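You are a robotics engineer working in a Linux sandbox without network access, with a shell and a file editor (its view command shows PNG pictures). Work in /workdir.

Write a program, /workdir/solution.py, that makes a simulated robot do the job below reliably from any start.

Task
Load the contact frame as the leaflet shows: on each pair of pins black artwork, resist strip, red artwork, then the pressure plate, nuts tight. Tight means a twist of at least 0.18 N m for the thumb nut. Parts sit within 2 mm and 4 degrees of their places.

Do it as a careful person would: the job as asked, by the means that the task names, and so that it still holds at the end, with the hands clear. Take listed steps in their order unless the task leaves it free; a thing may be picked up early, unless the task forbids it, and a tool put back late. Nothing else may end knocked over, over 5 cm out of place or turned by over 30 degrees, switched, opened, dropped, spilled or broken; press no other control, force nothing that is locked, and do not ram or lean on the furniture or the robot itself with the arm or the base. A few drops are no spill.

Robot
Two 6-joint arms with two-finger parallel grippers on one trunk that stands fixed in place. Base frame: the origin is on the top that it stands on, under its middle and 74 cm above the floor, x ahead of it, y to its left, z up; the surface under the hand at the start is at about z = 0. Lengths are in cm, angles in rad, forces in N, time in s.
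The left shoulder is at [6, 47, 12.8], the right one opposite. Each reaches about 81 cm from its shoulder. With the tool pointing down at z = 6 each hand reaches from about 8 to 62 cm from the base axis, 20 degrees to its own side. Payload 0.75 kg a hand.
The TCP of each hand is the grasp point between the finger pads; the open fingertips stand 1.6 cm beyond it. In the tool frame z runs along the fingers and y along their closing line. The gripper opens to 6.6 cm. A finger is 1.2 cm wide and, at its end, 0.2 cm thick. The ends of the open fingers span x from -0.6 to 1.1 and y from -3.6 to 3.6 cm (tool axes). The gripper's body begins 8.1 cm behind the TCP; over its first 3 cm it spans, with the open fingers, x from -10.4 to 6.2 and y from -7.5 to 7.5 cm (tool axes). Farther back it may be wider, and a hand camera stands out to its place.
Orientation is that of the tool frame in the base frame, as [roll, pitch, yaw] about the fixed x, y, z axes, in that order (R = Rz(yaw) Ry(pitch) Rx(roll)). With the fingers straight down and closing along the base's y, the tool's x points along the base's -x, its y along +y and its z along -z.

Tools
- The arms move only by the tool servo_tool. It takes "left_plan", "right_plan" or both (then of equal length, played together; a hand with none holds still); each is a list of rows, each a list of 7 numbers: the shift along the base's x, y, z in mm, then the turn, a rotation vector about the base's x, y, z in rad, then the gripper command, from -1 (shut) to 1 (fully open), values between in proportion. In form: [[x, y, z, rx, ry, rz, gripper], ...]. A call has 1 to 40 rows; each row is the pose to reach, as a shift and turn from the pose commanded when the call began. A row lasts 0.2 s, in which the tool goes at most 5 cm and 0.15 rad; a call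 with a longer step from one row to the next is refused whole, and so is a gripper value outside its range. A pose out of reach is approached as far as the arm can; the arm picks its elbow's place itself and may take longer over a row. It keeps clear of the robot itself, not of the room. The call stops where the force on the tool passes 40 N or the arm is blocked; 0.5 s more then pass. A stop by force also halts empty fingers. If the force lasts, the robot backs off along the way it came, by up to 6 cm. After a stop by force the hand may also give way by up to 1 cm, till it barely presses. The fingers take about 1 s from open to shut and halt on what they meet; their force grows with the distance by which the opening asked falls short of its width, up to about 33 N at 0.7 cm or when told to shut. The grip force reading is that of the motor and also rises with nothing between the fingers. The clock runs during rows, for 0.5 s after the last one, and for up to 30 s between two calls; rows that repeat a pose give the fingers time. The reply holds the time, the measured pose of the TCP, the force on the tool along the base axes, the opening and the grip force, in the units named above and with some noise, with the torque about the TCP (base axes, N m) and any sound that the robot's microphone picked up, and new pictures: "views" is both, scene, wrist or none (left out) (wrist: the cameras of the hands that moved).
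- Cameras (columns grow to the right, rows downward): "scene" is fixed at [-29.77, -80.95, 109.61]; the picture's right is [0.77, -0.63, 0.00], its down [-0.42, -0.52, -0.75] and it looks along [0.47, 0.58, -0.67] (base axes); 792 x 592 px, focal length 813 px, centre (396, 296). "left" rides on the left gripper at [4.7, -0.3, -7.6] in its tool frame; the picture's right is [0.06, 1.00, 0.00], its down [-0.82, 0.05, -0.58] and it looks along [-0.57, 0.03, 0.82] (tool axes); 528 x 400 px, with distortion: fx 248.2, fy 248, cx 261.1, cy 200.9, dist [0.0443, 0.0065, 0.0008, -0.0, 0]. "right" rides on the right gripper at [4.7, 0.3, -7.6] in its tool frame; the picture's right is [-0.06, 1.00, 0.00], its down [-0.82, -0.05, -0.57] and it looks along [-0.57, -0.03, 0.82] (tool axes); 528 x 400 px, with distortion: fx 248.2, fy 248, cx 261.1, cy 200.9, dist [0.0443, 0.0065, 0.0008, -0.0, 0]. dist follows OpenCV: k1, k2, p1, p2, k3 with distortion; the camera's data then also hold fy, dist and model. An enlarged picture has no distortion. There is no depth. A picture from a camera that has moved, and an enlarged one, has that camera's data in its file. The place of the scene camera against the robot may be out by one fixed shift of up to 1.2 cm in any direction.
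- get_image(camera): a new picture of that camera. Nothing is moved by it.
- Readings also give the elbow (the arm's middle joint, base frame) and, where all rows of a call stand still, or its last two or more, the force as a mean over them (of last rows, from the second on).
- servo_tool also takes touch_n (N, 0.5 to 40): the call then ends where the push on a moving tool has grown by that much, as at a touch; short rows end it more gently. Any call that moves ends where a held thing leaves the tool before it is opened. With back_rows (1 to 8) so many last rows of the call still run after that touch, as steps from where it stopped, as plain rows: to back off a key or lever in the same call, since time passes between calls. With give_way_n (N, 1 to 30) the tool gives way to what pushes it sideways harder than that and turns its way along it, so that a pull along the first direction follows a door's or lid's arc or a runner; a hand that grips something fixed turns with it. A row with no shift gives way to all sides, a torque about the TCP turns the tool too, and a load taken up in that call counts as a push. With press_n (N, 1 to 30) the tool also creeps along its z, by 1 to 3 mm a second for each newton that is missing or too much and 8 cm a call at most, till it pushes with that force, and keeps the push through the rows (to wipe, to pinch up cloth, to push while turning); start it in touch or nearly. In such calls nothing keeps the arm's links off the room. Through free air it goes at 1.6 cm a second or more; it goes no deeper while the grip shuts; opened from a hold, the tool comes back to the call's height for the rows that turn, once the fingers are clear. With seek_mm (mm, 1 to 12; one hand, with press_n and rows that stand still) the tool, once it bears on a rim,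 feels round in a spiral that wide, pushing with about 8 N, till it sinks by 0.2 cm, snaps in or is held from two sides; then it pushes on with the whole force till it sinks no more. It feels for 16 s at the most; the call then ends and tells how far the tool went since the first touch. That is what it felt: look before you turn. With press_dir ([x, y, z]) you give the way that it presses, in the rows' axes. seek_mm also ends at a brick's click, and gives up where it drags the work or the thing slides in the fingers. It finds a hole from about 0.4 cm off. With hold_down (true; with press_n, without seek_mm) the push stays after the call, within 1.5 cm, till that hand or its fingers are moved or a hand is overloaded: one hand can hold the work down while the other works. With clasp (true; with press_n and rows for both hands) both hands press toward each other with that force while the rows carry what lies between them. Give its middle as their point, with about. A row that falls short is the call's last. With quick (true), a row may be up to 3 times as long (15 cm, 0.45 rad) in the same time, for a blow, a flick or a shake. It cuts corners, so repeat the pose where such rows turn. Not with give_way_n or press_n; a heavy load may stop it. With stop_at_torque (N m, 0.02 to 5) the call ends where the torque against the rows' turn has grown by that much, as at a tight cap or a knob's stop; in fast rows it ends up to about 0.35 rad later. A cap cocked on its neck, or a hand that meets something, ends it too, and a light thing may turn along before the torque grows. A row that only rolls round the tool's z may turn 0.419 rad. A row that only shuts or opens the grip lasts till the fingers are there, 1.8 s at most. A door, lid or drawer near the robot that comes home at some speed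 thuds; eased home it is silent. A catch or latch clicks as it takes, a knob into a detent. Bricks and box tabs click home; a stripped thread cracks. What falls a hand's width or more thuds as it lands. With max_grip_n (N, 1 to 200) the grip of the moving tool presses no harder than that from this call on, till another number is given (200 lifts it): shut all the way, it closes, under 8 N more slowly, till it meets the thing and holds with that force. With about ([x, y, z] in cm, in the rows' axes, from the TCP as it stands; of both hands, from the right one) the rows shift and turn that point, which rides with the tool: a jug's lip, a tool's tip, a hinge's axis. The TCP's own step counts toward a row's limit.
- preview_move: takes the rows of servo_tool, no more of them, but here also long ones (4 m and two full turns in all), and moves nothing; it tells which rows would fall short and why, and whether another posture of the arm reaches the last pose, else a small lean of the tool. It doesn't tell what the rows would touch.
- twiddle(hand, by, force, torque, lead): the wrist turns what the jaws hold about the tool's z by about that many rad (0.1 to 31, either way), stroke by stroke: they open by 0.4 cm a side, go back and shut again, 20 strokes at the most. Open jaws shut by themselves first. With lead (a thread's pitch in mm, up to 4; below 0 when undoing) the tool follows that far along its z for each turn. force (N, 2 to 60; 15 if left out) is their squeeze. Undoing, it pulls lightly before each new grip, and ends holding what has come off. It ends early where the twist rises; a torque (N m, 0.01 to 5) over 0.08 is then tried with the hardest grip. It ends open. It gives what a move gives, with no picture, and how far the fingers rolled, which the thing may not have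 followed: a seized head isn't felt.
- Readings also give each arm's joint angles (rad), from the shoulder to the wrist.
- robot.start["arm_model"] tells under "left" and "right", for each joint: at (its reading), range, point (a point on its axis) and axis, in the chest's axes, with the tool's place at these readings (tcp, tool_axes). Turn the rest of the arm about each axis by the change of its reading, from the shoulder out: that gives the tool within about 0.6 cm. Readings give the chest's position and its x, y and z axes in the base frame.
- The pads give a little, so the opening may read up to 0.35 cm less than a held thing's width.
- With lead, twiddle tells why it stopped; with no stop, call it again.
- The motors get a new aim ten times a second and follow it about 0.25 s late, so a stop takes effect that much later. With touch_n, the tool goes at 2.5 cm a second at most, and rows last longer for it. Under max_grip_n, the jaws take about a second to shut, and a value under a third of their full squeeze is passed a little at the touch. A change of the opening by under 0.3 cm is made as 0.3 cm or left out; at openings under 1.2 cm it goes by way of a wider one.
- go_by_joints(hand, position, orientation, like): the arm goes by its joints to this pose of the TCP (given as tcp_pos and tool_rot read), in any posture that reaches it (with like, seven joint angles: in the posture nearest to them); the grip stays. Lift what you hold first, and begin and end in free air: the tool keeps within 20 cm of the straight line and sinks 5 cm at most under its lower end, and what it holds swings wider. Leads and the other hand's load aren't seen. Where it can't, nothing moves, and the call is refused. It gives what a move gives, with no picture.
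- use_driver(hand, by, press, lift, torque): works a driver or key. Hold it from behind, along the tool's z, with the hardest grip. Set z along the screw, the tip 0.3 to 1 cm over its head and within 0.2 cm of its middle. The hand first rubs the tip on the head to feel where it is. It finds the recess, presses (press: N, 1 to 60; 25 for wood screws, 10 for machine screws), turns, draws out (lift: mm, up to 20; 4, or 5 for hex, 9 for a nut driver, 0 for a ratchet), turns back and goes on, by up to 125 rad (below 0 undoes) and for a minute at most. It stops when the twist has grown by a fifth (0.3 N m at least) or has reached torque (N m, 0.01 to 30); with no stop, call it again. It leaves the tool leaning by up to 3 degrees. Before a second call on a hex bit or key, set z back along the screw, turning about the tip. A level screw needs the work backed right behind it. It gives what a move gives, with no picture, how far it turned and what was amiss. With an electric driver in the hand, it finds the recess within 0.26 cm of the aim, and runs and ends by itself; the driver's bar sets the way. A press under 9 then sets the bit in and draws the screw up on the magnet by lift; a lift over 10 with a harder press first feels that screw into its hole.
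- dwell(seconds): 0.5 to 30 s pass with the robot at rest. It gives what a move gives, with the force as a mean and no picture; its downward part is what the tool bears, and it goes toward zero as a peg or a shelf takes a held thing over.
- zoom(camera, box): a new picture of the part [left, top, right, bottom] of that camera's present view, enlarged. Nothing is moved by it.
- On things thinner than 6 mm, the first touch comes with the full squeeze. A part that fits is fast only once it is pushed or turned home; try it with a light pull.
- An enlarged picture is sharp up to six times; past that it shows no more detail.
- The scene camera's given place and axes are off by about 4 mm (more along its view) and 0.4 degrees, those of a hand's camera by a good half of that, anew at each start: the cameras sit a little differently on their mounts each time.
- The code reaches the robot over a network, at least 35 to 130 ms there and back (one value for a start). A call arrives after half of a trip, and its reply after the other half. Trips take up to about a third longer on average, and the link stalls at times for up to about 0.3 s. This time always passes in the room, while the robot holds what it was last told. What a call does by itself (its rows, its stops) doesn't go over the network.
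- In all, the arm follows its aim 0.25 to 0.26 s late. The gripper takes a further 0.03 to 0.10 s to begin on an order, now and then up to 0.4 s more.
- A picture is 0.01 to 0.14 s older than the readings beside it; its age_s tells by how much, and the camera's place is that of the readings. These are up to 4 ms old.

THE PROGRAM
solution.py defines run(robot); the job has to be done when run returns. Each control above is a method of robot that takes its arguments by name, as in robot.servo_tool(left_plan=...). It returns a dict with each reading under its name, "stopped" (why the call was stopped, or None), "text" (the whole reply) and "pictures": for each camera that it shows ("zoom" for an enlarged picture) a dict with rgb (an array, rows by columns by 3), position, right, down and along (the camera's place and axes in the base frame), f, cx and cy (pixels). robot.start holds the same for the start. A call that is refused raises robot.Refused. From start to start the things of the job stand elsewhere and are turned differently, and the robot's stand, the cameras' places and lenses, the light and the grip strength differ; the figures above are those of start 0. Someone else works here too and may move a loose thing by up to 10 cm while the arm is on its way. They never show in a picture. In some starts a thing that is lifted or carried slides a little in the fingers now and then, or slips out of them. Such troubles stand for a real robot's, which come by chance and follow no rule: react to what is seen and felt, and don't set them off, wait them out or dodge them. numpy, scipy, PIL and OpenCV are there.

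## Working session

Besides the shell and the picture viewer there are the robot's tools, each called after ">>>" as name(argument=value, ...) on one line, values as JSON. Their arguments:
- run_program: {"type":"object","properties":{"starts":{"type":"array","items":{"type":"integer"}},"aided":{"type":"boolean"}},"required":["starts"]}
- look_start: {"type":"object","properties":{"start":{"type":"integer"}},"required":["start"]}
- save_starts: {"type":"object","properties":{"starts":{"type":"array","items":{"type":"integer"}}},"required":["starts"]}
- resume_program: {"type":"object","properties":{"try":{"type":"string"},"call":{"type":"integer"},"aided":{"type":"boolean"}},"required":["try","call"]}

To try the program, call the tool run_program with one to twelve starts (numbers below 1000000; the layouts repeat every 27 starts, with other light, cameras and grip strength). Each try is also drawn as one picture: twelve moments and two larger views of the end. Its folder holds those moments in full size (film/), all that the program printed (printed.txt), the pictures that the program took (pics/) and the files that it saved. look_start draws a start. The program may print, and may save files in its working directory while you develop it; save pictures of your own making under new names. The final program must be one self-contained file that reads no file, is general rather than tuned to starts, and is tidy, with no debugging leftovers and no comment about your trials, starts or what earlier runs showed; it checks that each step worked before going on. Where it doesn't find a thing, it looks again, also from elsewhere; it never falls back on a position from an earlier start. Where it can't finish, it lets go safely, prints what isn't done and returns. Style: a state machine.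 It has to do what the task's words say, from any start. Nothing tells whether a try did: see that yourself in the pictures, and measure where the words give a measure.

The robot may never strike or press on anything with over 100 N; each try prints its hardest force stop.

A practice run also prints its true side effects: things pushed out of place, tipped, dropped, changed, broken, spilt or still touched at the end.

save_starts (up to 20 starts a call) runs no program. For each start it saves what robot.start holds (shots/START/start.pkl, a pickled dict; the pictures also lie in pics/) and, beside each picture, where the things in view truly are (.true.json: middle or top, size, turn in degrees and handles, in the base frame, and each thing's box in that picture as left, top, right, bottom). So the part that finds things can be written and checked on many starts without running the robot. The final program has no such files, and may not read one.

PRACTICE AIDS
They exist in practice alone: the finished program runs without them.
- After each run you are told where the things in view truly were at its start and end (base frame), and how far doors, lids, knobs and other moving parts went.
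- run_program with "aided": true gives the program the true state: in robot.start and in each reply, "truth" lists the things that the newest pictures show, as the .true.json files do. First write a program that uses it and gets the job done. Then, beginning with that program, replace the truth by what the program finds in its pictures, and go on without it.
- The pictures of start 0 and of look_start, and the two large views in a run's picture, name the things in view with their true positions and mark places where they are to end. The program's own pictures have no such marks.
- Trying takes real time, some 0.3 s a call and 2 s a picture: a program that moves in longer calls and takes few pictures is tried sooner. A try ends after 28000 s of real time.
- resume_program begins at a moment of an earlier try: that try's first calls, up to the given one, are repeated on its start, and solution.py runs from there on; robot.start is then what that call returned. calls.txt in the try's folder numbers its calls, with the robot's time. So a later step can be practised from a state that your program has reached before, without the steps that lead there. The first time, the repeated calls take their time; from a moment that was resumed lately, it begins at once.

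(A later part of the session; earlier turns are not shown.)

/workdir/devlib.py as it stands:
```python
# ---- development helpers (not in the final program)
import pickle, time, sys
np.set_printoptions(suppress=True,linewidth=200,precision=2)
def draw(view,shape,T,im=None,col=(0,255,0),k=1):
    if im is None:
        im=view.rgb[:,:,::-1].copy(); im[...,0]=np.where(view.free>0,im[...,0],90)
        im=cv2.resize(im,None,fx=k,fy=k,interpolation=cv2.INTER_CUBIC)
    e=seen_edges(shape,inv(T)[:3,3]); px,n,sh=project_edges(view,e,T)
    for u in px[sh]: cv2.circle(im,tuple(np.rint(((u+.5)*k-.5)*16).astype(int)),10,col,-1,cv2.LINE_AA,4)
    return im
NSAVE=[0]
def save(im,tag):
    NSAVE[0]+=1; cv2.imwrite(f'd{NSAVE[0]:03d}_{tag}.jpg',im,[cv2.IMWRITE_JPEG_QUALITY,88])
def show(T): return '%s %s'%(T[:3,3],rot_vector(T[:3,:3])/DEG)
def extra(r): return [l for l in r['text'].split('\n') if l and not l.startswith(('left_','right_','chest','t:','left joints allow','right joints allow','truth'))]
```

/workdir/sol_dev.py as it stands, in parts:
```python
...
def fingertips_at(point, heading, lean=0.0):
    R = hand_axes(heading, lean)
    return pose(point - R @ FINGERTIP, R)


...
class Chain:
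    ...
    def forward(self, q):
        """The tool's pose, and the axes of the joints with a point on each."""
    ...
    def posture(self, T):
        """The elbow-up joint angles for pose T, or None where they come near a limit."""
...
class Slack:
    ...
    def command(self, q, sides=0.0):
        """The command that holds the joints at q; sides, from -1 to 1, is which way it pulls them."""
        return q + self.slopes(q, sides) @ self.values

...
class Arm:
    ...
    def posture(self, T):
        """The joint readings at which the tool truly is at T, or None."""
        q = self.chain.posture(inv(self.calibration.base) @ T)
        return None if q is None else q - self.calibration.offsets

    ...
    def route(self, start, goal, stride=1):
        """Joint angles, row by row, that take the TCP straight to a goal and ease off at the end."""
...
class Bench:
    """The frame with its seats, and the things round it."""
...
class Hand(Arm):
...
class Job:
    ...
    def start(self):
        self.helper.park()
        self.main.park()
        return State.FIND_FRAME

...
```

```bash
cd /workdir && cat src/60_hand.py
```

```text
# ---------------------------------------------------------------------------
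# What a hand can do at the bench
# ---------------------------------------------------------------------------

NUT_IN_HAND = np.array([0.05, 0.0, 1.62])   # the point of the fingers that a nut is turned about
STROKE = 2.65                               # the wrist rolls from this angle to its opposite
SEATING_TWIST, TIGHT_TWIST = 0.12, 0.18     # N m
AMPLE_TWIST, MOST_TWIST = 0.26, 0.42        # what is aimed at, and what is not to be passed
TWIST_DOUBT = 0.05                          # what the wrist's friction may add to a reading


@dataclass
class Choice:
    """A pose that the hand could take, with its cost and what it stands for."""
    cost: float
    T: np.ndarray
    meaning: object = None


class Hand(Arm):
    def __init__(self, robot, side, bench):
        super().__init__(robot, side)
        self.bench = bench
        self.load = None    # the thing that it holds, with its pose in tool axes
        self.variety = 0.0  # how far it strays from the cheapest pose, so as not to repeat what has failed
        self.random = np.random.default_rng(0)

    @property
    def calibrated(self):
        return len(self.calibration.sightings) >= 5

    def park(self):
        self.travel(fingertips_at(np.r_[self.chain.shoulder[:2] + (26, 0), 22], 0.0))

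    # ----- choosing poses

    def rated(self, choices, opening, part=None):
        """The choices that the arm can reach and leave again, the cheapest first."""
        rated = []
        for choice in choices:
            postures = [self.posture(T) for T in (choice.T, shift(z=3) @ choice.T)]
            if all(q is not None for q in postures) and self.posture(self.raised(choice.T)) is not None:
                cost = choice.cost + self.variety * self.random.random() + max(map(self.chain.strain, postures))
                cost += self.bench.crowding(choice.T, opening, part) if cost < np.inf else 0.0
                cost += 3 * sum(norm(pose_gap(choice.T, T) / (3, 3, 3, 0.3, 0.3, 0.6)) < 1 for T in self.shunned)
                rated += [Choice(cost, choice.T, choice.meaning)] if cost < np.inf else []
        return sorted(rated, key=lambda choice: choice.cost)

    def first_allowed(self, choices):
        return next((choice for choice in choices[:50] if self.may_travel(choice.T)), None)

    def grasps(self, part):
        """Ways to take a part; each stands for the tool's pose in the part's axes."""
        kind, choices = part.kind, []
        for (rank, (back, lean)), tilt, angle in product(enumerate(kind.holds), kind.tilts, kind.turns):
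            over = turn(Z_AXIS, angle) @ shift(-back)
            drop = kind.width / 2 * np.sin(abs(tilt) * DEG)
            room = (part.T @ over)[2, 3]
            if not tilt or room > 1:
                hold = (over @ shift(z=max(kind.tips - drop, -room)) @ turn(X_AXIS, tilt * DEG)
                        @ fingertips_at(np.zeros(3), 0.0, lean * DEG))
                choices.append(Choice(0.6 * rank + abs(tilt) / 8, part.T @ hold, hold))
        return self.rated(choices, kind.opening, part)

    def viewpoints(self, point, distances, leans, headings=ANY_WAY[::2]):
        """Poses from which the camera has a point in view, at these distances and leans (degrees)."""
        return self.rated([Choice(abs(lean - 15) / 15, self.view_pose(point, distance, heading, lean * DEG))
                           for distance, lean, heading in product(distances, leans, headings)], FULL_OPENING)

    # ----- seeing

    def see(self):
        return self.mask_load(self.look())

    def mask_load(self, view):
        view.blockers = [solid.placed(inv(self.calibration.mount)) for solid in self.load.solids] if self.load else []
        return view

    def fit(self, view, thing, T, freedom, reach):
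        """Fits a thing expected at T in the camera, with an enlarged picture if it is small."""
        views = [view]
        if thing.kind.round:
            views.append(self.zoom(view, apply(T, thing.shape.edges(inv(T)[:3, 3]).at)))
        offsets = product(*[(-1.5 * reach, 0, 1.5 * reach) if play >= reach else (0,) for play in freedom[:3]])
        return best_fit(views, thing.shape, T, freedom, reach, [shift(*offset) for offset in offsets if any(offset)])

    def sight(self, thing, freedom, reach, view=None, support=0.55):
        """Checks that a thing is about where it is believed to be, and returns the fit."""
        kind, view = thing.kind, view or self.see()
        fit = self.fit(view, thing, inv(self.camera) @ thing.T, freedom, reach)
        plain = fit.support > 0.8 or kind.round or kind is FRAME
        if not (fit.confirms(0.02 if kind is FRAME else 0.15, support)
                and (plain or colour_of(view, thing.shape, fit.T) is kind.colour)):
            raise NotSeen(thing)
        return fit

    def track(self, part, closeness=1.0):
        """Corrects the pose of a loose part; closeness scales how far off it may be."""
        fit = self.sight(part, closeness * np.array(part.kind.play), 0.15 + 0.55 * closeness, support=0.6)
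        T = at_rest(part.kind, self.camera, fit)
        if apply(T, part.kind.marks)[:, 2].min() < -0.6:
            raise NotSeen(part)
        part.T = T

    def views_of(self, point, distance, leans, count=1, headings=ANY_WAY[::2]):
        """Goes to so many views of a point, each from another side, and yields them."""
        choices = self.viewpoints(point, (distance,), leans, headings)
        for _ in range(count):
            choice = self.first_allowed(choices)
            if choice is None:
                return
            choices = [other for other in choices if abs(wrap(yaw_of(other.T) - yaw_of(choice.T))) > 1.3]
            self.grip = self.grip if self.load else 1.0
            self.travel(choice.T)
            yield self.see()

    def lookouts(self, near, area, looks):
        """Goes to high views, first so many of a place and then of the area round it, and yields them."""
        grid = [area + (x, y, 0) for x, y in product((-17, 0, 17), (-24, 0, 24))]
        grid = sorted((point for point in grid if norm(point - near) > 5), key=lambda point: norm(point - near))
        for point, count in [(near, looks)] + [(point, 1) for point in grid] + [(point, 3) for point in grid]:
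            for view in self.views_of(point, 32, (15, 30, -5, -25), count):
                yield view, self.camera

    def track_frame(self, view, play, reach):
        """Corrects the pose of the frame, which lies flat but may have slid by about play."""
        frame = self.bench.frame
        frame.T = flat_pose(*frame.at[:2], 0.0, yaw_of(frame.T))
        frame.T = self.camera @ self.sight(frame, (play, play, 0.04, 0.0015, 0.0015, play / 12), reach, view).T

    def sight_frame(self):
        """Corrects the frame's pose from a view above it."""
        self.track_frame(next(self.views_of(self.bench.frame.at + 3 * Z_AXIS, 22, (15, 0)), None), 0.7, 0.7)

    def views_of_seat(self, seat):
        """Views of a seat from several sides; a small part's height shows only at a slant."""
        distance, leans = (17, (-5, -15)) if seat.kind.round else (22 if seat.kind is PLATE else 17, (15, 0))
        return self.views_of(self.bench.seated(seat).at + Z_AXIS, distance, leans, 3)

    def sees_seated(self, seat, rest, view):
        """Whether a view shows the seat's part in its place, or no more than rest above it."""
        part, kind = self.bench.seated(seat), seat.kind
        freedom = (0.05, 0.05, 0.3, 0.02, 0.02, 0.001) if kind.round else (0.3, 0.3, 0.3, 0.02, 0.03, 0.05)
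        try:
            fit = self.sight(Thing(kind, shift(z=rest) @ part.T, part.shape), freedom, 0.4, view, kind.support - 0.17)
        except NotSeen:
            return False
        if kind is RESIST and is_partly_dark(view, part.shape, fit.T):   # these are the black artwork's edges
            return False
        found = self.camera @ fit.T
        gaps = apply(found, kind.marks) - apply(part.T, kind.marks)
        return bool(np.abs(gaps[:, :2]).max() < 0.25 and tilt_of(found) < 6 * DEG
                    and -0.4 < gaps[:, 2].max() < rest + 0.35)

    def calibrate(self, thing, count, leans):
        """Learns the arm's true kinematics from views of a thing, each chosen to teach the most."""
        model, aim = self.calibration, thing.at + 2 * Z_AXIS
        choices = self.viewpoints(aim, (16, 22, 30), leans)
        for _ in range(count + 4):
            if len(model.sightings) >= count:
                break
            for choice in choices:
                expected = inv(choice.T @ model.mount) @ thing.T
                choice.meaning = (-model.gain(self.posture(choice.T), expected) if model.sightings
                                  else choice.cost - norm(expected[:3, 3]))
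            choice = self.first_allowed(sorted(choices, key=lambda choice: choice.meaning))
            if choice is None:
                break
            self.travel(choice.T)
            self.learn_from(thing)
            choices = [other for other in choices if other is not choice and self.posture(other.T) is not None]
        if not self.calibrated:
            raise NotSeen(thing)

    def learn_from(self, thing):
        view, T = self.see(), inv(self.camera) @ thing.T
        doubt = self.calibration.doubt(self.q, T)[:3].max()
        if doubt > 0.15:
            fits = Overhead(view, self.camera, thing.at, thing.kind.size + 2 + 3 * doubt).find(thing, shown=0.3)
            T = min((fit.T for fit in fits), key=lambda found: norm((found - T)[:3, 3]), default=T)
        fit = self.fit(view, thing, T, (2, 2, 2, 0.15, 0.15, 1), 0.5)
        if fit.confirms(0.3):
            self.calibration.learn(self.q, fit, thing.T)

    # ----- taking and putting

    def holds(self, kind):
        return -0.45 < self.opening - kind.width < 0.45

    def take_hold(self, part, hold):
        """Shuts the fingers on a part, with the tool at pose hold in the part's axes. Returns its pose in tool axes."""
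        kind = part.kind
        over = kind.height - kind.tips + 0.8
        self.grip = 2 * kind.opening / FULL_OPENING - 1
        self.travel(self.raised(shift(z=over) @ part.T @ hold))
        self.track(part)
        self.go(shift(z=over) @ part.T @ hold)
        self.track(part, 0.25)
        grasp = part.T @ hold
        grazes = apply(grasp, hand_outline(kind.opening)[0])[:, 2].min() < 0.2
        try:
            self.settle(shift(z=over - 0.4) @ grasp, sideways=0.15, vertical=0.5)
            self.settle(grasp, sideways=0.15, vertical=0.2, touching=grazes)
        except Stopped:
            self.shunned.append(grasp)
            raise
        in_hand = inv(self.tool) @ part.T
        in_hand[1, 3] = 0.0
        self.set_fingers(0, kind.force)
        if not self.holds(kind):
            self.shunned.append(grasp)
            raise Trouble(f"the fingers closed to {self.opening} cm on the {kind.name}")
        self.bench.forget(part)
        return in_hand

    def pick(self, part, hold):
        """Takes a part and lifts it clear."""
        self.load = Thing(part.kind, self.take_hold(part, hold), HeldPin() if part.kind is PIN else None)
        if part.at[2] == Berth.top:
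            self.bench.note(Thing(BERTH, shift(z=-Berth.top) @ part.T))
        for height in (0.6, 1.6, 3.0):
            self.go(shift(z=height) @ self.bench.drawn_clear(part) @ hold, touching=height < 2)
        self.measure(0.4)

    def drag(self, part, hold, way):
        """Takes hold of a part, slides it this way with whatever it stands in, and lets go."""
        self.take_hold(part, hold)
        self.go(pose(way) @ self.tool, touching=True)
        self.set_fingers(part.kind.opening)
        self.go(self.lifted(self.tool, 3))

    def slide(self, part, length):
        """Presses the shut fingers onto a strip near its leading end, and slides it along its length."""
        way, choices = length * part.T[:3, 0] * (1, 1, 0), []
        for aside, heading, lean in product((0, -1.2, 1.2), ANY_WAY[::2], (0, 20)):
            x, y, z = apply(part.T, (np.sign(length) * 3.5, aside, part.kind.height))
            T = fingertips_at((x, y, max(z, Frame.base)), heading, lean * DEG)
            gap = min(self.bench.gap_to_posts(pose(share * way) @ T, 0.0, part) for share in np.linspace(0, 1, 9))
            if gap > 0.3 and self.posture(pose(way - Z_AXIS) @ T) is not None:
                choices.append(Choice(abs(aside) / 2 + 1 / gap, shift(z=1.2) @ T))
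        choice = self.first_allowed(self.rated(choices, 0.0, part))
        if choice is None:
            raise Trouble(f"the {part.kind.name} at {part.at.round(1)} cannot be reached")
        self.set_fingers(0, part.kind.force)
        self.travel(choice.T)
        self.settle(choice.T, sideways=0.3, vertical=0.2)
        for depth in np.arange(2, 10) * 0.5:
            pressed, before = shift(z=-depth) @ choice.T, self.tool[2, 3]
            self.go(pressed, touching=True)
            if self.tool[2, 3] > before - 0.15:
                break
        self.go(pose(way) @ pressed, touching=True)
        self.go(self.lifted(self.tool, 3), touching=True)

    def measure(self, reach=0.3):
        """Finds how the load sits between the fingers, and returns the picture."""
        load, view = self.load, self.look()
        if not self.holds(load.kind):
            raise Trouble(f"the {load.kind.name} has left the fingers")
        T = inv(self.calibration.mount) @ load.T
        views = [copy.copy(view)]
        freedom = (0.2, 0.1, 0.1, 0.03, 0.06, 0.03)
        if load.kind.round:
            views.append(self.zoom(view, apply(T, load.shape.edges(inv(T)[:3, 3]).at)))
            freedom = (0.1, 0.1, 0.04, 0.04, 0.04, 0.001)
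            for each in views:
                each.free = np.ones_like(each.free)
        pads = inv(load.T) @ shift(z=1.2)
        slips = [pads @ shift(x, 0, z) @ turn(Y_AXIS, angle * DEG) @ inv(pads)
                 for x, z, angle in product((-0.5, 0, 0.5), (0, 0.5), (-12, -5, 0, 5, 12))]
        fit = best_fit(views, load.shape, T, freedom, reach, slips, sure=0.58 if load.kind is PIN else 0.8)
        if fit.support < 0.45:
            raise Trouble(f"the {load.kind.name} is not seen between the fingers")
        load.T = self.calibration.mount @ fit.T
        return self.mask_load(view)

    def best_turn(self, T, height):
        """The cheapest of the equivalent turns with which the load can be brought to a height over T."""
        kind = self.load.kind
        turns = [turn(Z_AXIS, angle) for angle in kind.turns]
        choices = [Choice(0.0, T @ shift(z=height) @ each @ inv(self.load.T), each) for each in turns]
        return self.first_allowed(self.rated(choices, kind.width + 1.2))

    def release(self):
        self.set_fingers(self.load.kind.width + 1.2)
        self.load = None
        self.go(self.lifted(self.tool, 3))

    def set_down(self, T):
        """Lays the load on the bench at pose T."""
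        def goal(height):
            return shift(z=height) @ T @ inv(self.load.T)
        kind, low = self.load.kind, max(0.08, 0.08 - apply(inv(self.load.T), FINGERTIP)[2])
        self.travel(goal(low + 2))
        self.measure()
        self.settle(goal(low + 0.8), sideways=0.2, vertical=0.2)
        self.dip(1.0, FINGERTIP)
        self.release()
        self.bench.note(Thing(kind, T))

    def insert(self, seat):
        """Brings the load onto its hole, pins or studs, and lets go only once it has gone in."""
        frame, load, kind = self.bench.frame, self.load, seat.kind
        choice = self.best_turn(frame.T @ shift(*seat.at), seat.let_go)
        if choice is None:
            raise BadHold(f"the {kind.name} cannot be brought to its place as it is held")

        def goal(height):
            return frame.T @ shift(*seat.at) @ shift(z=height) @ choice.meaning @ inv(load.T)

        def height_over_entry():
            marks = apply(load.T, kind.marks)
            return (apply(self.tool, marks) - apply(goal(seat.entry), marks))[:, 2]

        self.travel(goal(seat.entry + 6))
        self.track_frame(self.measure(), 0.3, 0.5)
        bearing = self.random.uniform(0, 2 * np.pi)
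        for attempt in range(6):
            self.go(goal(seat.entry + 0.7), touching=attempt > 0)
            self.track_frame(self.measure(), 0.05, 0.25)
            marks = apply(load.T, kind.marks)
            middle = marks.mean(0)
            slope = self.dip_slope(middle)
            aside = rot(Z_AXIS * (bearing + 2.4 * attempt)) @ X_AXIS * 0.04 * max(attempt - 1, 0)
            lead = pose(0.22 * slope / slope[2] * (1, 1, 0) + aside)
            self.settle(lead @ goal(seat.entry + 0.2), marks, 0.07, 0.1)
            self.dip(height_over_entry().mean() + (0.8 if kind.round else 0.55), middle)
            if height_over_entry().max() > -0.35:
                self.dip(height_over_entry().mean() + 0.8, middle, wiggle=0.05)
            if not kind.round:
                self.measure()
            if height_over_entry().max() < -0.25 and self.miss(goal(0.0), apply(load.T, kind.marks))[0] < 0.6:
                break
        else:
            raise BadHold(f"the {kind.name} does not go into its place")
        height = seat.entry + height_over_entry().mean()
        while height > seat.let_go + 0.01:
            height = max(height - 0.6, seat.let_go)
            self.go(goal(height), touching=True)
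        self.release()

    # ----- screwing

    def over_nut(self, nut, height=0.0, roll=None):
        """The upright tool pose that grips a nut, at the wrist's present roll or at this one."""
        def upright(heading):
            R = hand_axes(heading)
            return pose(nut.at + (0, 0, NUT.tips + height) - R @ NUT_IN_HAND, R)
        if roll is None:
            return upright(yaw_of(self.tool) + np.pi)
        q = self.posture(upright(0.0))
        if q is None:
            raise Trouble(f"the thumb nut at {nut.at.round(1)} cannot be reached from above")
        return upright((roll - q[5]) * self.chain.forward(q)[1][5, 2])

    def knurl(self, view, nut):
        """How the ribs of the gripped nut are turned against the hand, up to a whole number of ribs."""
        angles = np.arange(8 * Nut.ribs) * np.pi / 4 / Nut.ribs
        rim = np.c_[1.26 * np.cos(angles), 1.26 * np.sin(angles), np.full(len(angles), Nut.top)]
        close = self.zoom(view, apply(nut.T, rim))
        close.free[:] = 1
        nut.T = fit_shape([close], nut.shape, nut.T, (0.1, 0.1, 0.1, 0.005, 0.005, 0.001), 0.25).T
        green = close.sample(close.pixels(apply(nut.T, rim))[None])[0, :, 1]
        return np.angle(green @ np.exp(1j * Nut.ribs * angles)) / Nut.ribs

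    def tighten(self, nut):
        """Turns the gripped nut on in short steps for as long as it resists.

        Returns the greatest twist felt once the nut is very tight, the fingers slide round on it, or the hand
        begins to drag the frame; None where the nut turns freely or the stroke is used up.
        """
        view, held, rib = self.see(), Thing(NUT, inv(self.camera) @ nut.T), 2 * np.pi / Nut.ribs
        phase, slid, width, lowest = self.knurl(view, held), 0.0, self.opening, self.tool[2, 3] - 0.12
        twists_felt, places = [], []
        while self.q[5] > 0.2 - STROKE:
            self.roll(self.q[5] - 0.4 * rib, press=self.tool[2, 3] > lowest)
            before, phase = phase, self.knurl(view, held)
            slid += wrap(phase - before - 0.2 * rib, rib) + 0.2 * rib
            nut.T = self.camera @ held.T
            twists_felt.append(self.twist)
            places.append(apply(self.tool, NUT_IN_HAND)[:2])
            strayed = norm(places[-1] - places[-8:][0])
            if slid > 1.1 * rib or strayed > 0.16 or self.opening < width - 0.1 or self.twist > MOST_TWIST:
                return max(twists_felt)
            if len(twists_felt) >= 3 and max(twists_felt[-3:]) < SEATING_TWIST and slid < 0.5 * rib:
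                break
        return None

    def screw(self, seat, gap_left=None):
        """Turns a nut down, stroke by stroke, till about this gap is left under it, or till it is tight.

        Returns the angle of the longest stroke.
        """
        nut = self.bench.seated(seat)
        nut.T = shift(z=seat.let_go / 2) @ nut.T
        self.grip = 2 * NUT.opening / FULL_OPENING - 1
        self.travel(self.over_nut(nut, 3.0, STROKE))
        nut.T = self.camera @ self.sight(nut, (0.5, 0.5, 0.4, 0.005, 0.005, 0.001), 0.6).T
        self.go(self.over_nut(nut))
        twists_felt, longest = [], 0.0
        for _ in range(24):
            begin = STROKE - 0.175 * len(twists_felt)   # how well the pads bite depends on where they meet the ribs
            self.roll(begin)
            nut.T = self.camera @ self.sight(nut, (0.3, 0.3, 0.15, 0.005, 0.005, 0.001), 0.5).T
            gap = nut.at[2] - seat.at[2]
            to_go = np.inf if gap_left is None else 2 * np.pi * (gap - gap_left) / Nut.pitch
            if to_go < 2:
                break
            self.settle(self.over_nut(nut), (NUT_IN_HAND,), 0.07, 0.15)
            self.set_fingers(0, 200)
            if not self.holds(NUT):
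                raise Trouble("the fingers missed the nut")
            twist = self.tighten(nut) if gap_left is None and gap < 0.2 else None
            if twist is None:
                self.roll(max(self.q[5] - to_go, -STROKE), press=True, stop_at_torque=SEATING_TWIST)
                if not self.holds(NUT):
                    raise Trouble("the fingers slid off the nut")
                nut.T[:2, 3] = apply(self.tool, NUT_IN_HAND)[:2]
            else:
                twists_felt.append(twist - TWIST_DOUBT)
                seat.twist = max(twists_felt)
            longest = max(longest, begin - self.q[5])
            self.set_fingers(NUT.opening)
            if twists_felt and (seat.twist > AMPLE_TWIST or len(twists_felt) >= (3 if seat.twist > TIGHT_TWIST else 6)):
                break
        else:
            raise Trouble("the nut does not come tight")
        self.go(shift(z=3) @ self.tool)
        return longest
```

```bash
cd /workdir && cat trace.py && cat mk.sh && cat ed.py && cat x_drop.py && cat x_bad.py && head -30 runs/102_start195/log.txt
```

```text
# ---- tracing (development only)
LOG=open('log.txt','w',buffering=1); CALLS=[0]; DBG={'fits':True}
def log(*a): print('[%d]'%CALLS[0],*a,file=LOG)
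class Counting:
    def __init__(s,r): s.r=r; s.start=r.start; s.Refused=r.Refused; s.t=0
    def __getattr__(s,n):
        f=getattr(s.r,n)
        def g(**k):
            CALLS[0]+=1; r=f(**k); s.t=r.get('t',s.t)
            if 'left_wrist_torque' in r: s.tq=r['left_wrist_torque'][2]
            if 'truth' in r: s.truth=r['truth']
            if n in('servo_tool','dwell'):
                x=[l for l in extra(r) if not l.startswith(('servo_tool','dwell'))]
                if r['stopped'] or any(w in r['text'] for w in('sound','thud','click','crack','reach','short')): log('REPLY',r['stopped'],[l for l in x if not l.startswith('stopped')])
            if n=='preview_move' and 'every row is in reach' not in r['text']: log('   preview',r['text'][:DBG.get('n',260)].replace('\n',' | '))
            return r
        return g
_fit=fit_shape; INSEARCH=[0]
_best=best_fit
def best_fit(views,shape,T,freedom,reach,starts,**k):
    r=_best(views,shape,T,freedom,reach,starts,**k)
    if not INSEARCH[0]:
        im=draw(views[-1],shape,r.T); cv2.putText(im,'%d s%.2f v%.2f'%(CALLS[0],r.support,r.shown),(330,18),0,.55,(255,255,255),1,cv2.LINE_AA); save(im,type(shape).__name__)
        log('   fit d%03d'%NSAVE[0],type(shape).__name__,'s%.2f v%.2f d%.0f'%(r.support,r.shown,norm(T[:3,3])),show(inv(T)@r.T))
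    return r
def wrapm(cls,name,fmt=None,search=False):
    f=getattr(cls,name)
    def g(s,*a,**k):
        INSEARCH[0]+=search
        try: r=f(s,*a,**k)
        except Exception as e:
            if fmt: log('  ',name,'RAISED',e)
            raise
        finally: INSEARCH[0]-=search
        if fmt:
            t=fmt(s,a,r)
            if t: log('  ',name,t)
        return r
    setattr(cls,name,g)
def th(t): return '%s(%.1f,%.1f,%.2f|%.0f)'%(t.kind.name,*t.at,yaw_of(t.T)/DEG)
def hl(T): z=T[:3,2]; return 'tips%s head%.0f lean%.0f'%(apply(T,FINGERTIP).round(1),wrap(yaw_of(T)+np.pi)/DEG,np.arcsin(T[2,0])/DEG)
wrapm(Overhead,'find',None,True); wrapm(Overhead,'things',lambda s,a,r:' '.join(th(t) for t in r),True)
wrapm(Hand,'first_allowed',lambda s,a,r:a[0] and '%s n%d '%(s.side,len(a[0]))+('None' if r is None else 'k%d cost%.1f %s'%([c is r for c in a[0]].index(True),r.cost,hl(r.T))))
wrapm(Arm,'set_fingers',lambda s,a,r:'%s -> %s tips%s'%(a,r,apply(s.tool,FINGERTIP)))
wrapm(Arm,'dip',lambda s,a,r:'%.2f mark%s'%(a[0],apply(inv(s.bench.frame.T)@s.tool,apply(s.load.T,s.load.kind.marks) if s.load else FINGERTIP).round(2).tolist()))
wrapm(Arm,'settle',lambda s,a,r:'miss %.2f %.2f'%s.miss(*a[:2]))
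wrapm(Arm,'roll',lambda s,a,r:s.grip==-1 and '%.2f q6 %.2f tw %.2f open %.2f %s'%(a[0],s.q[5],s.twist,s.opening,apply(s.tool,NUT_IN_HAND)))
def tyaw(s):
    t=[t for t in getattr(s.robot,'truth',[]) if t['name']=='thumb nut' and norm((np.array(t['centre'])-s.tool[:3,3])[:2])<4]
    return t and t[0]['yaw']
wrapm(Hand,'knurl',lambda s,a,r:'%.1f truth %s'%(r/DEG,tyaw(s)),True); wrapm(Hand,'tighten',lambda s,a,r:str(r))
wrapm(Hand,'sight',lambda s,a,r:('nut at %s'%(s.camera@r.T)[:3,3]) if a[0].kind is NUT else None)
_col=colour_of
def colour_of(view,shape,T):
    r=_col(view,shape,T)
    if r is None and isinstance(shape,(Nut,Leaflet,Frame)): log('   no colour',type(shape).__name__,T[:3,3])
    return r
for st in State:
    if st is not State.DONE:
        def mk(n):
            f=getattr(Job,n)
            def g(s):
                if n!='next_step': log(n.upper(),'t=%.0f'%s.robot.t,s.hand.side,(s.seat.kind.name,s.seat.at) if s.seat else '',th(s.part) if s.part else '')
                if n=='recover':
                    log('TROUBLE',s.trouble)
                    if not isinstance(s.trouble,Trouble):
                        import traceback; tb=''.join(traceback.format_exception(type(s.trouble),s.trouble,s.trouble.__traceback__)); log('UNFORESEEN',tb); print('UNFORESEEN',tb[-100:])
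                return f(s)
            setattr(Job,n,g)
        mk(st.name.lower())
wrapm(Hand,'sees_seated',lambda s,a,r:'' if r else 'NO')
def run(robot):
    t0=time.process_time(); j=Job(Counting(robot)); j.run(); print('cpu %.0f'%(time.process_time()-t0),[round(s.twist,2) for s in j.bench.seats[-2:]])
_col2=colour_of
def colour_of(view,shape,T):
    r=_col2(view,shape,T)
    if isinstance(shape,Pin):
        c=view.sample(view.pixels(apply(T,[(0,0,3.4)]))[None])[0,0]; log('   pin colour',r is BRIGHT,c.round(),np.percentile(view.rgb[::4,::4,0],90),'d%.0f'%norm(T[:3,3]))
    return r
_settle=Arm.settle; _go=Arm.go; INSET=[]
def settle_(s,T,*a,**k):
    INSET.append([])
    try: return _settle(s,T,*a,**k)
    finally:
        L=INSET.pop()
        if len(L)>3 or sys.exc_info()[0]:
            for l in L: log('      go',l)
def go_(s,T,touching=False):
    _go(s,T,touching)
    if INSET: INSET[-1].append('%s dq%s lead%s q%s'%((apply(s.tool,FINGERTIP)-apply(T,FINGERTIP)).round(2),((s.q-s.posture(T))*1e3).round(1),((s.command-s.q)*1e3).round(1),s.q.round(2)))
Arm.settle=settle_; Arm.go=go_
def colvals(view,shape,T):
    edges = seen_edges(shape, inv(T)[:3, 3])
    edges = edges.only((edges.tone == edges.tone[0]).all(1) & (np.abs(edges.along[:, 2]) < 0.1))
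    edges = edges.only(project_edges(view, edges, T)[2])
    if len(edges.at) == 0: return None
    pixels = view.pixels(apply(T, edges.at + 0.45 * edges.inward))
    return [int(v) for v in np.r_[np.median(view.sample(pixels[None])[0], axis=0),np.percentile(view.rgb[::4, ::4, 0], 90)]]
COL=open('col.txt','w',buffering=1)
_hf=Hand.fit
def hf(s,view,thing,*a):
    r=_hf(s,view,thing,*a)
    if thing.kind in (BLACK,RESIST,RED_FILM,PLATE): print(CALLS[0],thing.kind.name.split()[0],'%.2f %.2f'%(r.support,r.shown),colvals(view,thing.shape,r.T),_col(view,thing.shape,r.T) is thing.kind.colour,file=COL)
    return r
Hand.fit=hf
_sf=Arm.set_fingers
def sf(s,opening,force=None):
    a=apply(s.tool,FINGERTIP); sd=s.slack.sides(s.q,s.command); r=_sf(s,opening,force); d=apply(s.tool,FINGERTIP)-a
    if opening==0 and abs(d[2])>0.12: log('   RISE',d,'sides',sd,'fric',(s.slack.values[6:12]*1e3).round(1))
    return r
Arm.set_fingers=sf
_cal=Hand.calibrate
def cal_(s,thing,*a,**k):
    try: return _cal(s,thing,*a,**k)
    finally:
        c=s.calibration; log('CALIBRATED',s.side,len(c.sightings),'gauge',s.bench.frame.at[:2]-(31,19),'%.1f'%(yaw_of(s.bench.frame.T)/DEG),'base',c.values[6:9],c.values[9:12]/DEG,'joints',c.values[:6]/DEG,'mount',c.values[12:15])
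Hand.calibrate=cal_
#!/bin/bash
# usage: mk.sh [dev tail files]
cd /workdir
python3 - "$@" <<'P'
import glob,sys
parts=[open(f).read().strip('\n') for f in sorted(glob.glob('src/*.py'))+sys.argv[1:]]
open('solution.py','w').write('\n\n\n'.join(parts)+'\n')
P
python3 -c "import ast;ast.parse(open('solution.py').read())" && wc -l solution.py
def sub(f,a,b,n=1):
    s=open('/workdir/src/'+f).read(); assert s.count(a)==n,(f,a,s.count(a)); open('/workdir/src/'+f,'w').write(s.replace(a,b))
def between(f,a,b,new):
    """replace from the start of a up to (not including) b"""
    s=open('/workdir/src/'+f).read(); assert s.count(a)==1,(f,a,s.count(a)); i=s.index(a); j=s.index(b,i+1) if b else len(s)
    open('/workdir/src/'+f,'w').write(s[:i]+new+s[j:])
# ---- injected drops (development only)
_travel=Hand.travel; DROP={'p':0.45,'rng':None,'done':set(),'kinds':(BLACK,RESIST,RED_FILM,PLATE)}
def travel_(s,T):
    if DROP['rng'] is None: DROP['rng']=np.random.default_rng(int(abs(s.robot.start['left_tcp_pos'][0]*1000+s.robot.start['pictures']['left']['f']*977)))
    rng=DROP['rng']; seat=next((k for k,x in enumerate(s.bench.seats) if not x.filled),None)
    if s.load and s.load.kind in DROP['kinds'] and seat not in DROP['done'] and sys._getframe(1).f_code.co_name=='insert':
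        DROP['done'].add(seat)
        if rng.random()<DROP['p']:
            s.go(s.raised(s.tool)); u=max(0,rng.uniform(-0.2,1))
            a,b=s.q,s.posture(s.raised(T))
            route=s.route(a,b); s.go(s.calibration.tool(route[min(int(u*len(route)),len(route)-1)]))
            at=(s.tool@s.load.T)[:3,3]; s.grip=float(np.clip(2*(s.load.kind.width+1.2)/FULL_OPENING-1,-1,1))
            s.play([s.slack.command(s.q)]*3); s.grip=-1.0; s.play([s.slack.command(s.q)]*3)
            log('INJECTED DROP',s.load.kind.name,at); raise Stopped('dropped at %s'%at.round(0))
    _travel(s,T)
Hand.travel=travel_
# ---- injected bad holds (development only)
_ins=Hand.insert; BAD={'done':set(),'rng':None}
def ins_(s,seat):
    if BAD['rng'] is None: BAD['rng']=np.random.default_rng(int(abs(s.robot.start['left_tcp_pos'][0]*1000+s.robot.start['pictures']['left']['f']*977)))
    if seat.kind is not PIN and id(seat) not in BAD['done']:
        BAD['done'].add(id(seat))
        if BAD['rng'].random()<(0.25 if seat.kind in STRIPS else 0.6):
            c=s.best_turn(s.bench.frame.T@shift(*seat.at),seat.let_go)
            if c:
                s.travel(s.bench.frame.T@shift(*seat.at)@shift(z=seat.entry+0.7)@c.meaning@inv(s.load.T))
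                log('INJECTED BAD HOLD',seat.kind.name); raise BadHold('injected '+seat.kind.name)
    return _ins(s,seat)
Hand.insert=ins_
[0] START t=0 left  
[1] REPLY stopped in row 16 (right hand): the arm was blocked; the commanded pose is now the measured one ['stops so far: 1']
[1] RECOVER t=5 left  
[1] TROUBLE the right hand stopped: stopped in row 16 (right hand): the arm was blocked; the commanded pose is now the measured one
[2] FIND_FRAME t=6 left  
[3] CALIBRATE t=6 left  
[4]    first_allowed left n125 k0 cost0.4 tips[29.2 19.4 21.8] head-60 lean10
[7]    fit d001 Frame s0.95 v0.94 d32 [-0.  0.  0.] [0.01 0.01 0.  ]
[8]    first_allowed left n124 k0 cost1.4 tips[29.1 19.9  7.6] head120 lean28
[11]    fit d002 Frame s0.96 v0.69 d18 [-0. -0.  0.] [-0. -0.  0.]
[12]    first_allowed left n123 k0 cost3.1 tips[27.4 16.5  7.1] head30 lean-25
[16]    fit d003 Frame s0.99 v0.64 d18 [-0.  0. -0.] [-0. -0. -0.]
[17]    first_allowed left n122 k0 cost1.0 tips[32.4 18.1  7.6] head0 lean28
[21]    fit d004 Frame s0.95 v0.71 d18 [-0.03  0.02 -0.06] [ 0.13  0.09 -0.1 ]
[22]    first_allowed left n121 k0 cost3.0 tips[31.8 20.7  7.1] head-120 lean-25
[27]    fit d005 Frame s0.92 v0.65 d18 [ 0.01 -0.04  0.01] [-0.1   0.01  0.07]
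[28]    first_allowed left n120 k0 cost1.1 tips[28.3 16.9  7.6] head-150 lean28
[32]    fit d006 Frame s0.98 v0.60 d18 [-0.02 -0.05 -0.04] [-0.04  0.04  0.06]
[33]    first_allowed left n119 k0 cost5.1 tips[32.9 16.4  7.1] head150 lean-25
[37]    fit d007 Frame s0.99 v0.64 d18 [-0.05 -0.01  0.04] [ 0.19  0.11 -0.1 ]
[38]    first_allowed left n118 k0 cost2.9 tips[30.2 21.2  7.1] head-90 lean-25
[43]    fit d008 Frame s0.92 v0.64 d18 [0.01 0.01 0.02] [ 0.   -0.14 -0.  ]
[44]    first_allowed left n117 k0 cost3.0 tips[27.  18.1  7.1] head0 lean-25
[49]    fit d009 Frame s0.98 v0.69 d18 [ 0.01 -0.01  0.04] [-0.04 -0.06 -0.  ]
[50]    first_allowed left n116 k0 cost1.1 tips[31.3 19.9  7.6] head60 lean28
[54]    fit d010 Frame s0.97 v0.66 d18 [-0.03 -0.02  0.02] [-0.1   0.1  -0.03]
[54] CALIBRATED left 10 gauge [-0.8  -0.98] -0.1 base [-1.91 -0.88  0.07] [ 0.19 -0.03  0.  ] joints [-0.01 -0.05 -0.09  0.53 -3.31  0.79] mount [-0.01  0.06 -0.14]
[54] SURVEY t=74 left  
[55]    first_allowed left n2 k0 cost1.5 tips[44.7 18.3 21. ] head-180 lean30
[59]    things leaflet(54.8,23.5,0.00|-0)
```

```bash
cd /workdir && ./mk.sh devlib.py && cp solution.py sol_dev.py && cat > /tmp/e.py <<'E'
from sol_dev import *
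import pickle, glob
np.set_printoptions(precision=2, suppress=True, linewidth=200)
class R:
    def __init__(s,st): s.start=st
for n in [195,14,17,5,8,12,13,15,19,25,27,0,1]:
    st=pickle.load(open(f'shots/{n}/start.pkl','rb'))
    r=R(st); b=Bench()
    for side in ('right','left'):
        h=Hand(r,side,b)
        T=fingertips_at(np.r_[h.chain.shoulder[:2] + (26, 0), 22], 0.0)
        g=h.posture(T)
        print(n,side,'tcp',st[side+'_tcp_pos'],st[side+'_tool_rot'],'q',h.q,'cmd',h.command,'goal',g)
        if n==195 and side=='right':
            print(h.chain.range, h.chain.at)
            for q in h.route(h.q,g):
                c=h.slack.command(q,1.0)
                print('  ',q,h.chain.forward(q)[0][:3,3],c,h.chain.forward(c)[0][:3,3])
E
PYTHONPATH=.:$PYTHONPATH python3 /tmp/e.py; head -12 runs/102_start195/calls.txt | cut -c1-1500
```

```text
2083 solution.py
195 right tcp [28.97, 1.03, 21.27] [-3.129, -0.005, -3.14] q [ 1.13  0.9   0.16 -0.    2.09  1.12] cmd [1.12 0.97 0.02 0.   2.15 1.12] goal [ 0.   -0.32  1.87  0.    1.59 -0.  ]
[[-3.05  3.05]
 [-1.82  1.22]
 [ 0.03  3.11]
 [-3.05  3.05]
 [-1.83  2.2 ]
 [-3.05  3.05]] [ 1.13  0.9   0.16 -0.    2.09  1.12]
   [1.09 0.58 0.76 0.   1.81 1.09] [29.18 -2.18 21.42] [1.09 0.58 0.78 0.01 1.8  1.09] [28.97 -2.18 21.19]
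   [1.06 0.44 0.99 0.   1.72 1.06] [29.4  -5.39 21.58] [1.06 0.44 1.   0.01 1.72 1.06] [29.2  -5.37 21.32]
   [1.02 0.33 1.16 0.   1.66 1.02] [29.62 -8.59 21.74] [1.02 0.33 1.17 0.01 1.66 1.02] [29.43 -8.56 21.46]
   [0.98 0.23 1.29 0.   1.62 0.97] [ 29.85 -11.79  21.89] [0.98 0.23 1.31 0.01 1.62 0.97] [ 29.66 -11.75  21.6 ]
   [0.93 0.15 1.41 0.   1.59 0.92] [ 30.07 -14.99  22.05] [0.93 0.15 1.42 0.01 1.59 0.92] [ 29.9  -14.95  21.73]
   [0.87 0.06 1.51 0.   1.57 0.87] [ 30.29 -18.19  22.21] [0.87 0.06 1.52 0.01 1.57 0.87] [ 30.13 -18.14  21.88]
   [ 0.81 -0.01  1.6   0.    1.56  0.8 ] [ 30.51 -21.4   22.36] [ 0.81 -0.01  1.61  0.01  1.55  0.81] [ 30.36 -21.33  22.02]
   [ 0.74 -0.08  1.67  0.    1.55  0.73] [ 30.73 -24.6   22.52] [ 0.74 -0.08  1.68  0.01  1.55  0.73] [ 30.59 -24.53  22.16]
   [ 0.66 -0.14  1.74  0.    1.55  0.65] [ 30.96 -27.8   22.68] [ 0.66 -0.14  1.75  0.01  1.55  0.65] [ 30.83 -27.72  22.31]
   [ 0.57 -0.2   1.79  0.    1.56  0.56] [ 31.18 -31.    22.84] [ 0.57 -0.2   1.8   0.01  1.55  0.57] [ 31.06 -30.91  22.46]
   [ 0.47 -0.24  1.83  0.    1.56  0.47] [ 31.4  -34.2   22.99] [ 0.47 -0.24  1.84  0.01  1.56  0.47] [ 31.29 -34.11  22.61]
   [ 0.36 -0.28  1.86  0.    1.57  0.36] [ 31.62 -37.4   23.15] [ 0.36 -0.28  1.87  0.01  1.56  0.36] [ 31.53 -37.3   22.76]
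   [ 0.24 -0.31  1.87  0.    1.58  0.24] [ 31.85 -40.61  23.31] [ 0.24 -0.3   1.88  0.    1.57  0.24] [ 31.76 -40.49  22.92]
   [ 0.12 -0.32  1.88  0.    1.58  0.12] [ 32.07 -43.81  23.46] [ 0.12 -0.31  1.89  0.    1.58  0.12] [ 32.   -43.69  23.07]
   [ 0.03 -0.32  1.88  0.    1.59  0.03] [ 32.23 -46.21  23.58] [ 0.03 -0.31  1.89  0.    1.58  0.03] [ 32.18 -46.08  23.19]
   [ 0.   -0.32  1.87  0.    1.59 -0.  ] [ 32.29 -47.01  23.62] [ 0.   -0.31  1.88  0.    1.58  0.  ] [ 32.24 -46.88  23.23]
195 left tcp [39.36, 41.72, 26.82] [3.138, -0.011, 3.141] q [ 0.16 -0.06  1.5  -0.    1.71  0.16] cmd [ 0.16 -0.06  1.51  0.    1.69  0.16] goal [ 0.   -0.32  1.87 -0.    1.59 -0.  ]
14 right tcp [29.01, 0.98, 21.29] [-3.13, -0.005, -3.14] q [1.12 0.87 0.23 0.   2.06 1.12] cmd [1.12 0.8  0.37 0.   1.97 1.12] goal [ 0.   -0.32  1.87 -0.    1.59 -0.  ]
14 left tcp [30.49, 40.14, 34.33] [3.14, -0.005, 3.141] q [ 0.27 -0.27  1.47  0.    1.95  0.27] cmd [ 0.27 -0.28  1.47  0.    1.95  0.27] goal [ 0.   -0.32  1.87  0.    1.59 -0.  ]
17 right tcp [28.95, 1.04, 21.21] [-3.129, -0.005, -3.14] q [1.13 0.88 0.21 0.   2.07 1.12] cmd [1.13 0.8  0.37 0.   1.97 1.12] goal [-0.   -0.32  1.87  0.    1.59 -0.  ]
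17 left tcp [34.79, 43.16, 24.04] [3.138, -0.007, 3.141] q [ 0.13 -0.22  1.77 -0.    1.6   0.13] cmd [ 0.13 -0.23  1.78  0.    1.59  0.13] goal [-0.   -0.32  1.87 -0.    1.59 -0.  ]
5 right tcp [28.96, 0.09, 21.28] [-3.128, -0.007, -3.138] q [1.12 0.73 0.51 0.   1.92 1.11] cmd [1.12 0.7  0.56 0.   1.89 1.12] goal [-0.   -0.32  1.87 -0.    1.59 -0.  ]
5 left tcp [34.21, 36.69, 32.13] [3.136, -0.009, -3.141] q [ 0.35 -0.15  1.42 -0.    1.88  0.35] cmd [ 0.35 -0.15  1.43  0.    1.87  0.35] goal [-0.   -0.32  1.87 -0.    1.59 -0.  ]
8 right tcp [28.99, 0.91, 21.3] [-3.129, -0.007, -3.14] q [1.12 0.84 0.28 0.   2.03 1.12] cmd [1.12 0.78 0.4  0.   1.96 1.12] goal [-0.   -0.32  1.87  0.    1.59 -0.  ]
8 left tcp [34.44, 46.87, 27.0] [3.14, -0.009, -3.142] q [ 0.01 -0.23  1.68 -0.    1.7   0.  ] cmd [ 0.   -0.24  1.69 -0.    1.69  0.  ] goal [-0.   -0.32  1.87 -0.    1.59 -0.  ]
12 right tcp [28.96, 0.26, 21.3] [-3.127, -0.007, -3.138] q [1.12 0.75 0.47 0.   1.94 1.11] cmd [1.12 0.71 0.53 0.   1.9  1.12] goal [ 0.   -0.32  1.87 -0.    1.59 -0.  ]
12 left tcp [33.87, 44.44, 33.72] [-3.142, -0.008, -3.14] q [ 0.09 -0.2   1.42  0.    1.93  0.09] cmd [ 0.09 -0.2   1.42  0.    1.92  0.09] goal [ 0.   -0.32  1.87 -0.    1.59 -0.  ]
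13 right tcp [28.95, 0.94, 21.16] [-3.128, -0.007, -3.14] q [1.12 0.84 0.29 0.   2.02 1.12] cmd [1.12 0.78 0.41 0.   1.95 1.12] goal [ 0.   -0.32  1.87 -0.    1.59 -0.  ]
13 left tcp [33.95, 39.69, 28.37] [3.14, -0.01, 3.14] q [ 0.25 -0.21  1.62  0.    1.75  0.25] cmd [ 0.26 -0.22  1.62  0.    1.74  0.26] goal [ 0.   -0.32  1.87 -0.    1.59 -0.  ]
15 right tcp [29.02, 0.11, 21.54] [-3.131, -0.005, -3.14] q [1.12 0.74 0.48 0.   1.94 1.11] cmd [1.12 0.71 0.52 0.   1.91 1.12] goal [ 0.   -0.32  1.87 -0.    1.59 -0.  ]
15 left tcp [32.1, 48.53, 32.43] [3.141, -0.007, -3.14] q [-0.06 -0.27  1.53 -0.    1.89 -0.06] cmd [-0.06 -0.28  1.54 -0.    1.88 -0.06] goal [-0.   -0.32  1.87 -0.    1.59 -0.  ]
19 right tcp [28.99, 0.24, 21.3] [-3.13, -0.005, -3.138] q [1.12 0.74 0.48 0.   1.94 1.11] cmd [1.12 0.72 0.52 0.   1.9  1.12] goal [-0.   -0.32  1.87  0.    1.59 -0.  ]
19 left tcp [38.61, 40.16, 30.1] [3.138, -0.01, -3.14] q [ 0.21 -0.05  1.39 -0.    1.82  0.21] cmd [ 0.21 -0.06  1.4   0.    1.81  0.21] goal [-0.   -0.32  1.87 -0.    1.59 -0.  ]
25 right tcp [29.03, 0.61, 21.32] [-3.131, -0.005, -3.138] q [1.12 0.78 0.4  0.   1.97 1.12] cmd [1.12 0.75 0.46 0.   1.93 1.12] goal [-0.   -0.32  1.87  0.    1.59 -0.  ]
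25 left tcp [33.38, 48.6, 28.97] [3.14, -0.009, -3.138] q [-0.06 -0.26  1.64 -0.    1.77 -0.05] cmd [-0.06 -0.26  1.64 -0.    1.76 -0.06] goal [-0.   -0.32  1.87 -0.    1.59 -0.  ]
27 right tcp [29.0, 0.6, 21.51] [-3.135, -0.003, -3.138] q [1.12 0.78 0.4  0.   1.97 1.12] cmd [1.12 0.76 0.44 0.   1.95 1.12] goal [-0.   -0.32  1.87 -0.    1.59 -0.  ]
27 left tcp [30.07, 33.49, 34.64] [3.138, -0.005, -3.14] q [ 0.51 -0.2   1.39  0.    1.96  0.51] cmd [ 0.51 -0.2   1.39  0.    1.96  0.51] goal [-0.   -0.32  1.87 -0.    1.59 -0.  ]
0 right tcp [39.59, -47.0, 20.43] [-3.14, -0.01, 3.14] q [ 0.   -0.07  1.73 -0.    1.49  0.  ] cmd [ 0.   -0.07  1.74 -0.    1.48 -0.  ] goal [-0.   -0.32  1.87 -0.    1.59 -0.  ]
0 left tcp [33.2, 38.92, 26.5] [3.138, -0.009, 3.14] q [ 0.29 -0.24  1.7  -0.    1.68  0.29] cmd [ 0.29 -0.24  1.71  0.    1.68  0.29] goal [-0.   -0.32  1.87 -0.    1.59 -0.  ]
1 right tcp [39.59, -47.02, 20.49] [-3.138, -0.009, -3.14] q [ 0.   -0.07  1.73 -0.    1.49 -0.  ] cmd [-0.   -0.07  1.73 -0.    1.48 -0.  ] goal [-0.   -0.32  1.87 -0.    1.59 -0.  ]
1 left tcp [31.68, 36.15, 34.12] [3.14, -0.005, -3.142] q [ 0.4  -0.2   1.4   0.    1.94  0.4 ] cmd [ 0.4  -0.2   1.4   0.    1.94  0.4 ] goal [-0.   -0.32  1.87  0.    1.59 -0.  ]
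1 4.7 s servo_tool
2 6.2 s dwell
3 6.2 s get_image
4 8.3 s preview_move
5 10.9 s servo_tool
6 11.9 s dwell
7 12.0 s get_image
8 13.0 s preview_move
9 19.2 s servo_tool
10 20.3 s dwell
11 20.3 s get_image
12 21.1 s preview_move
```

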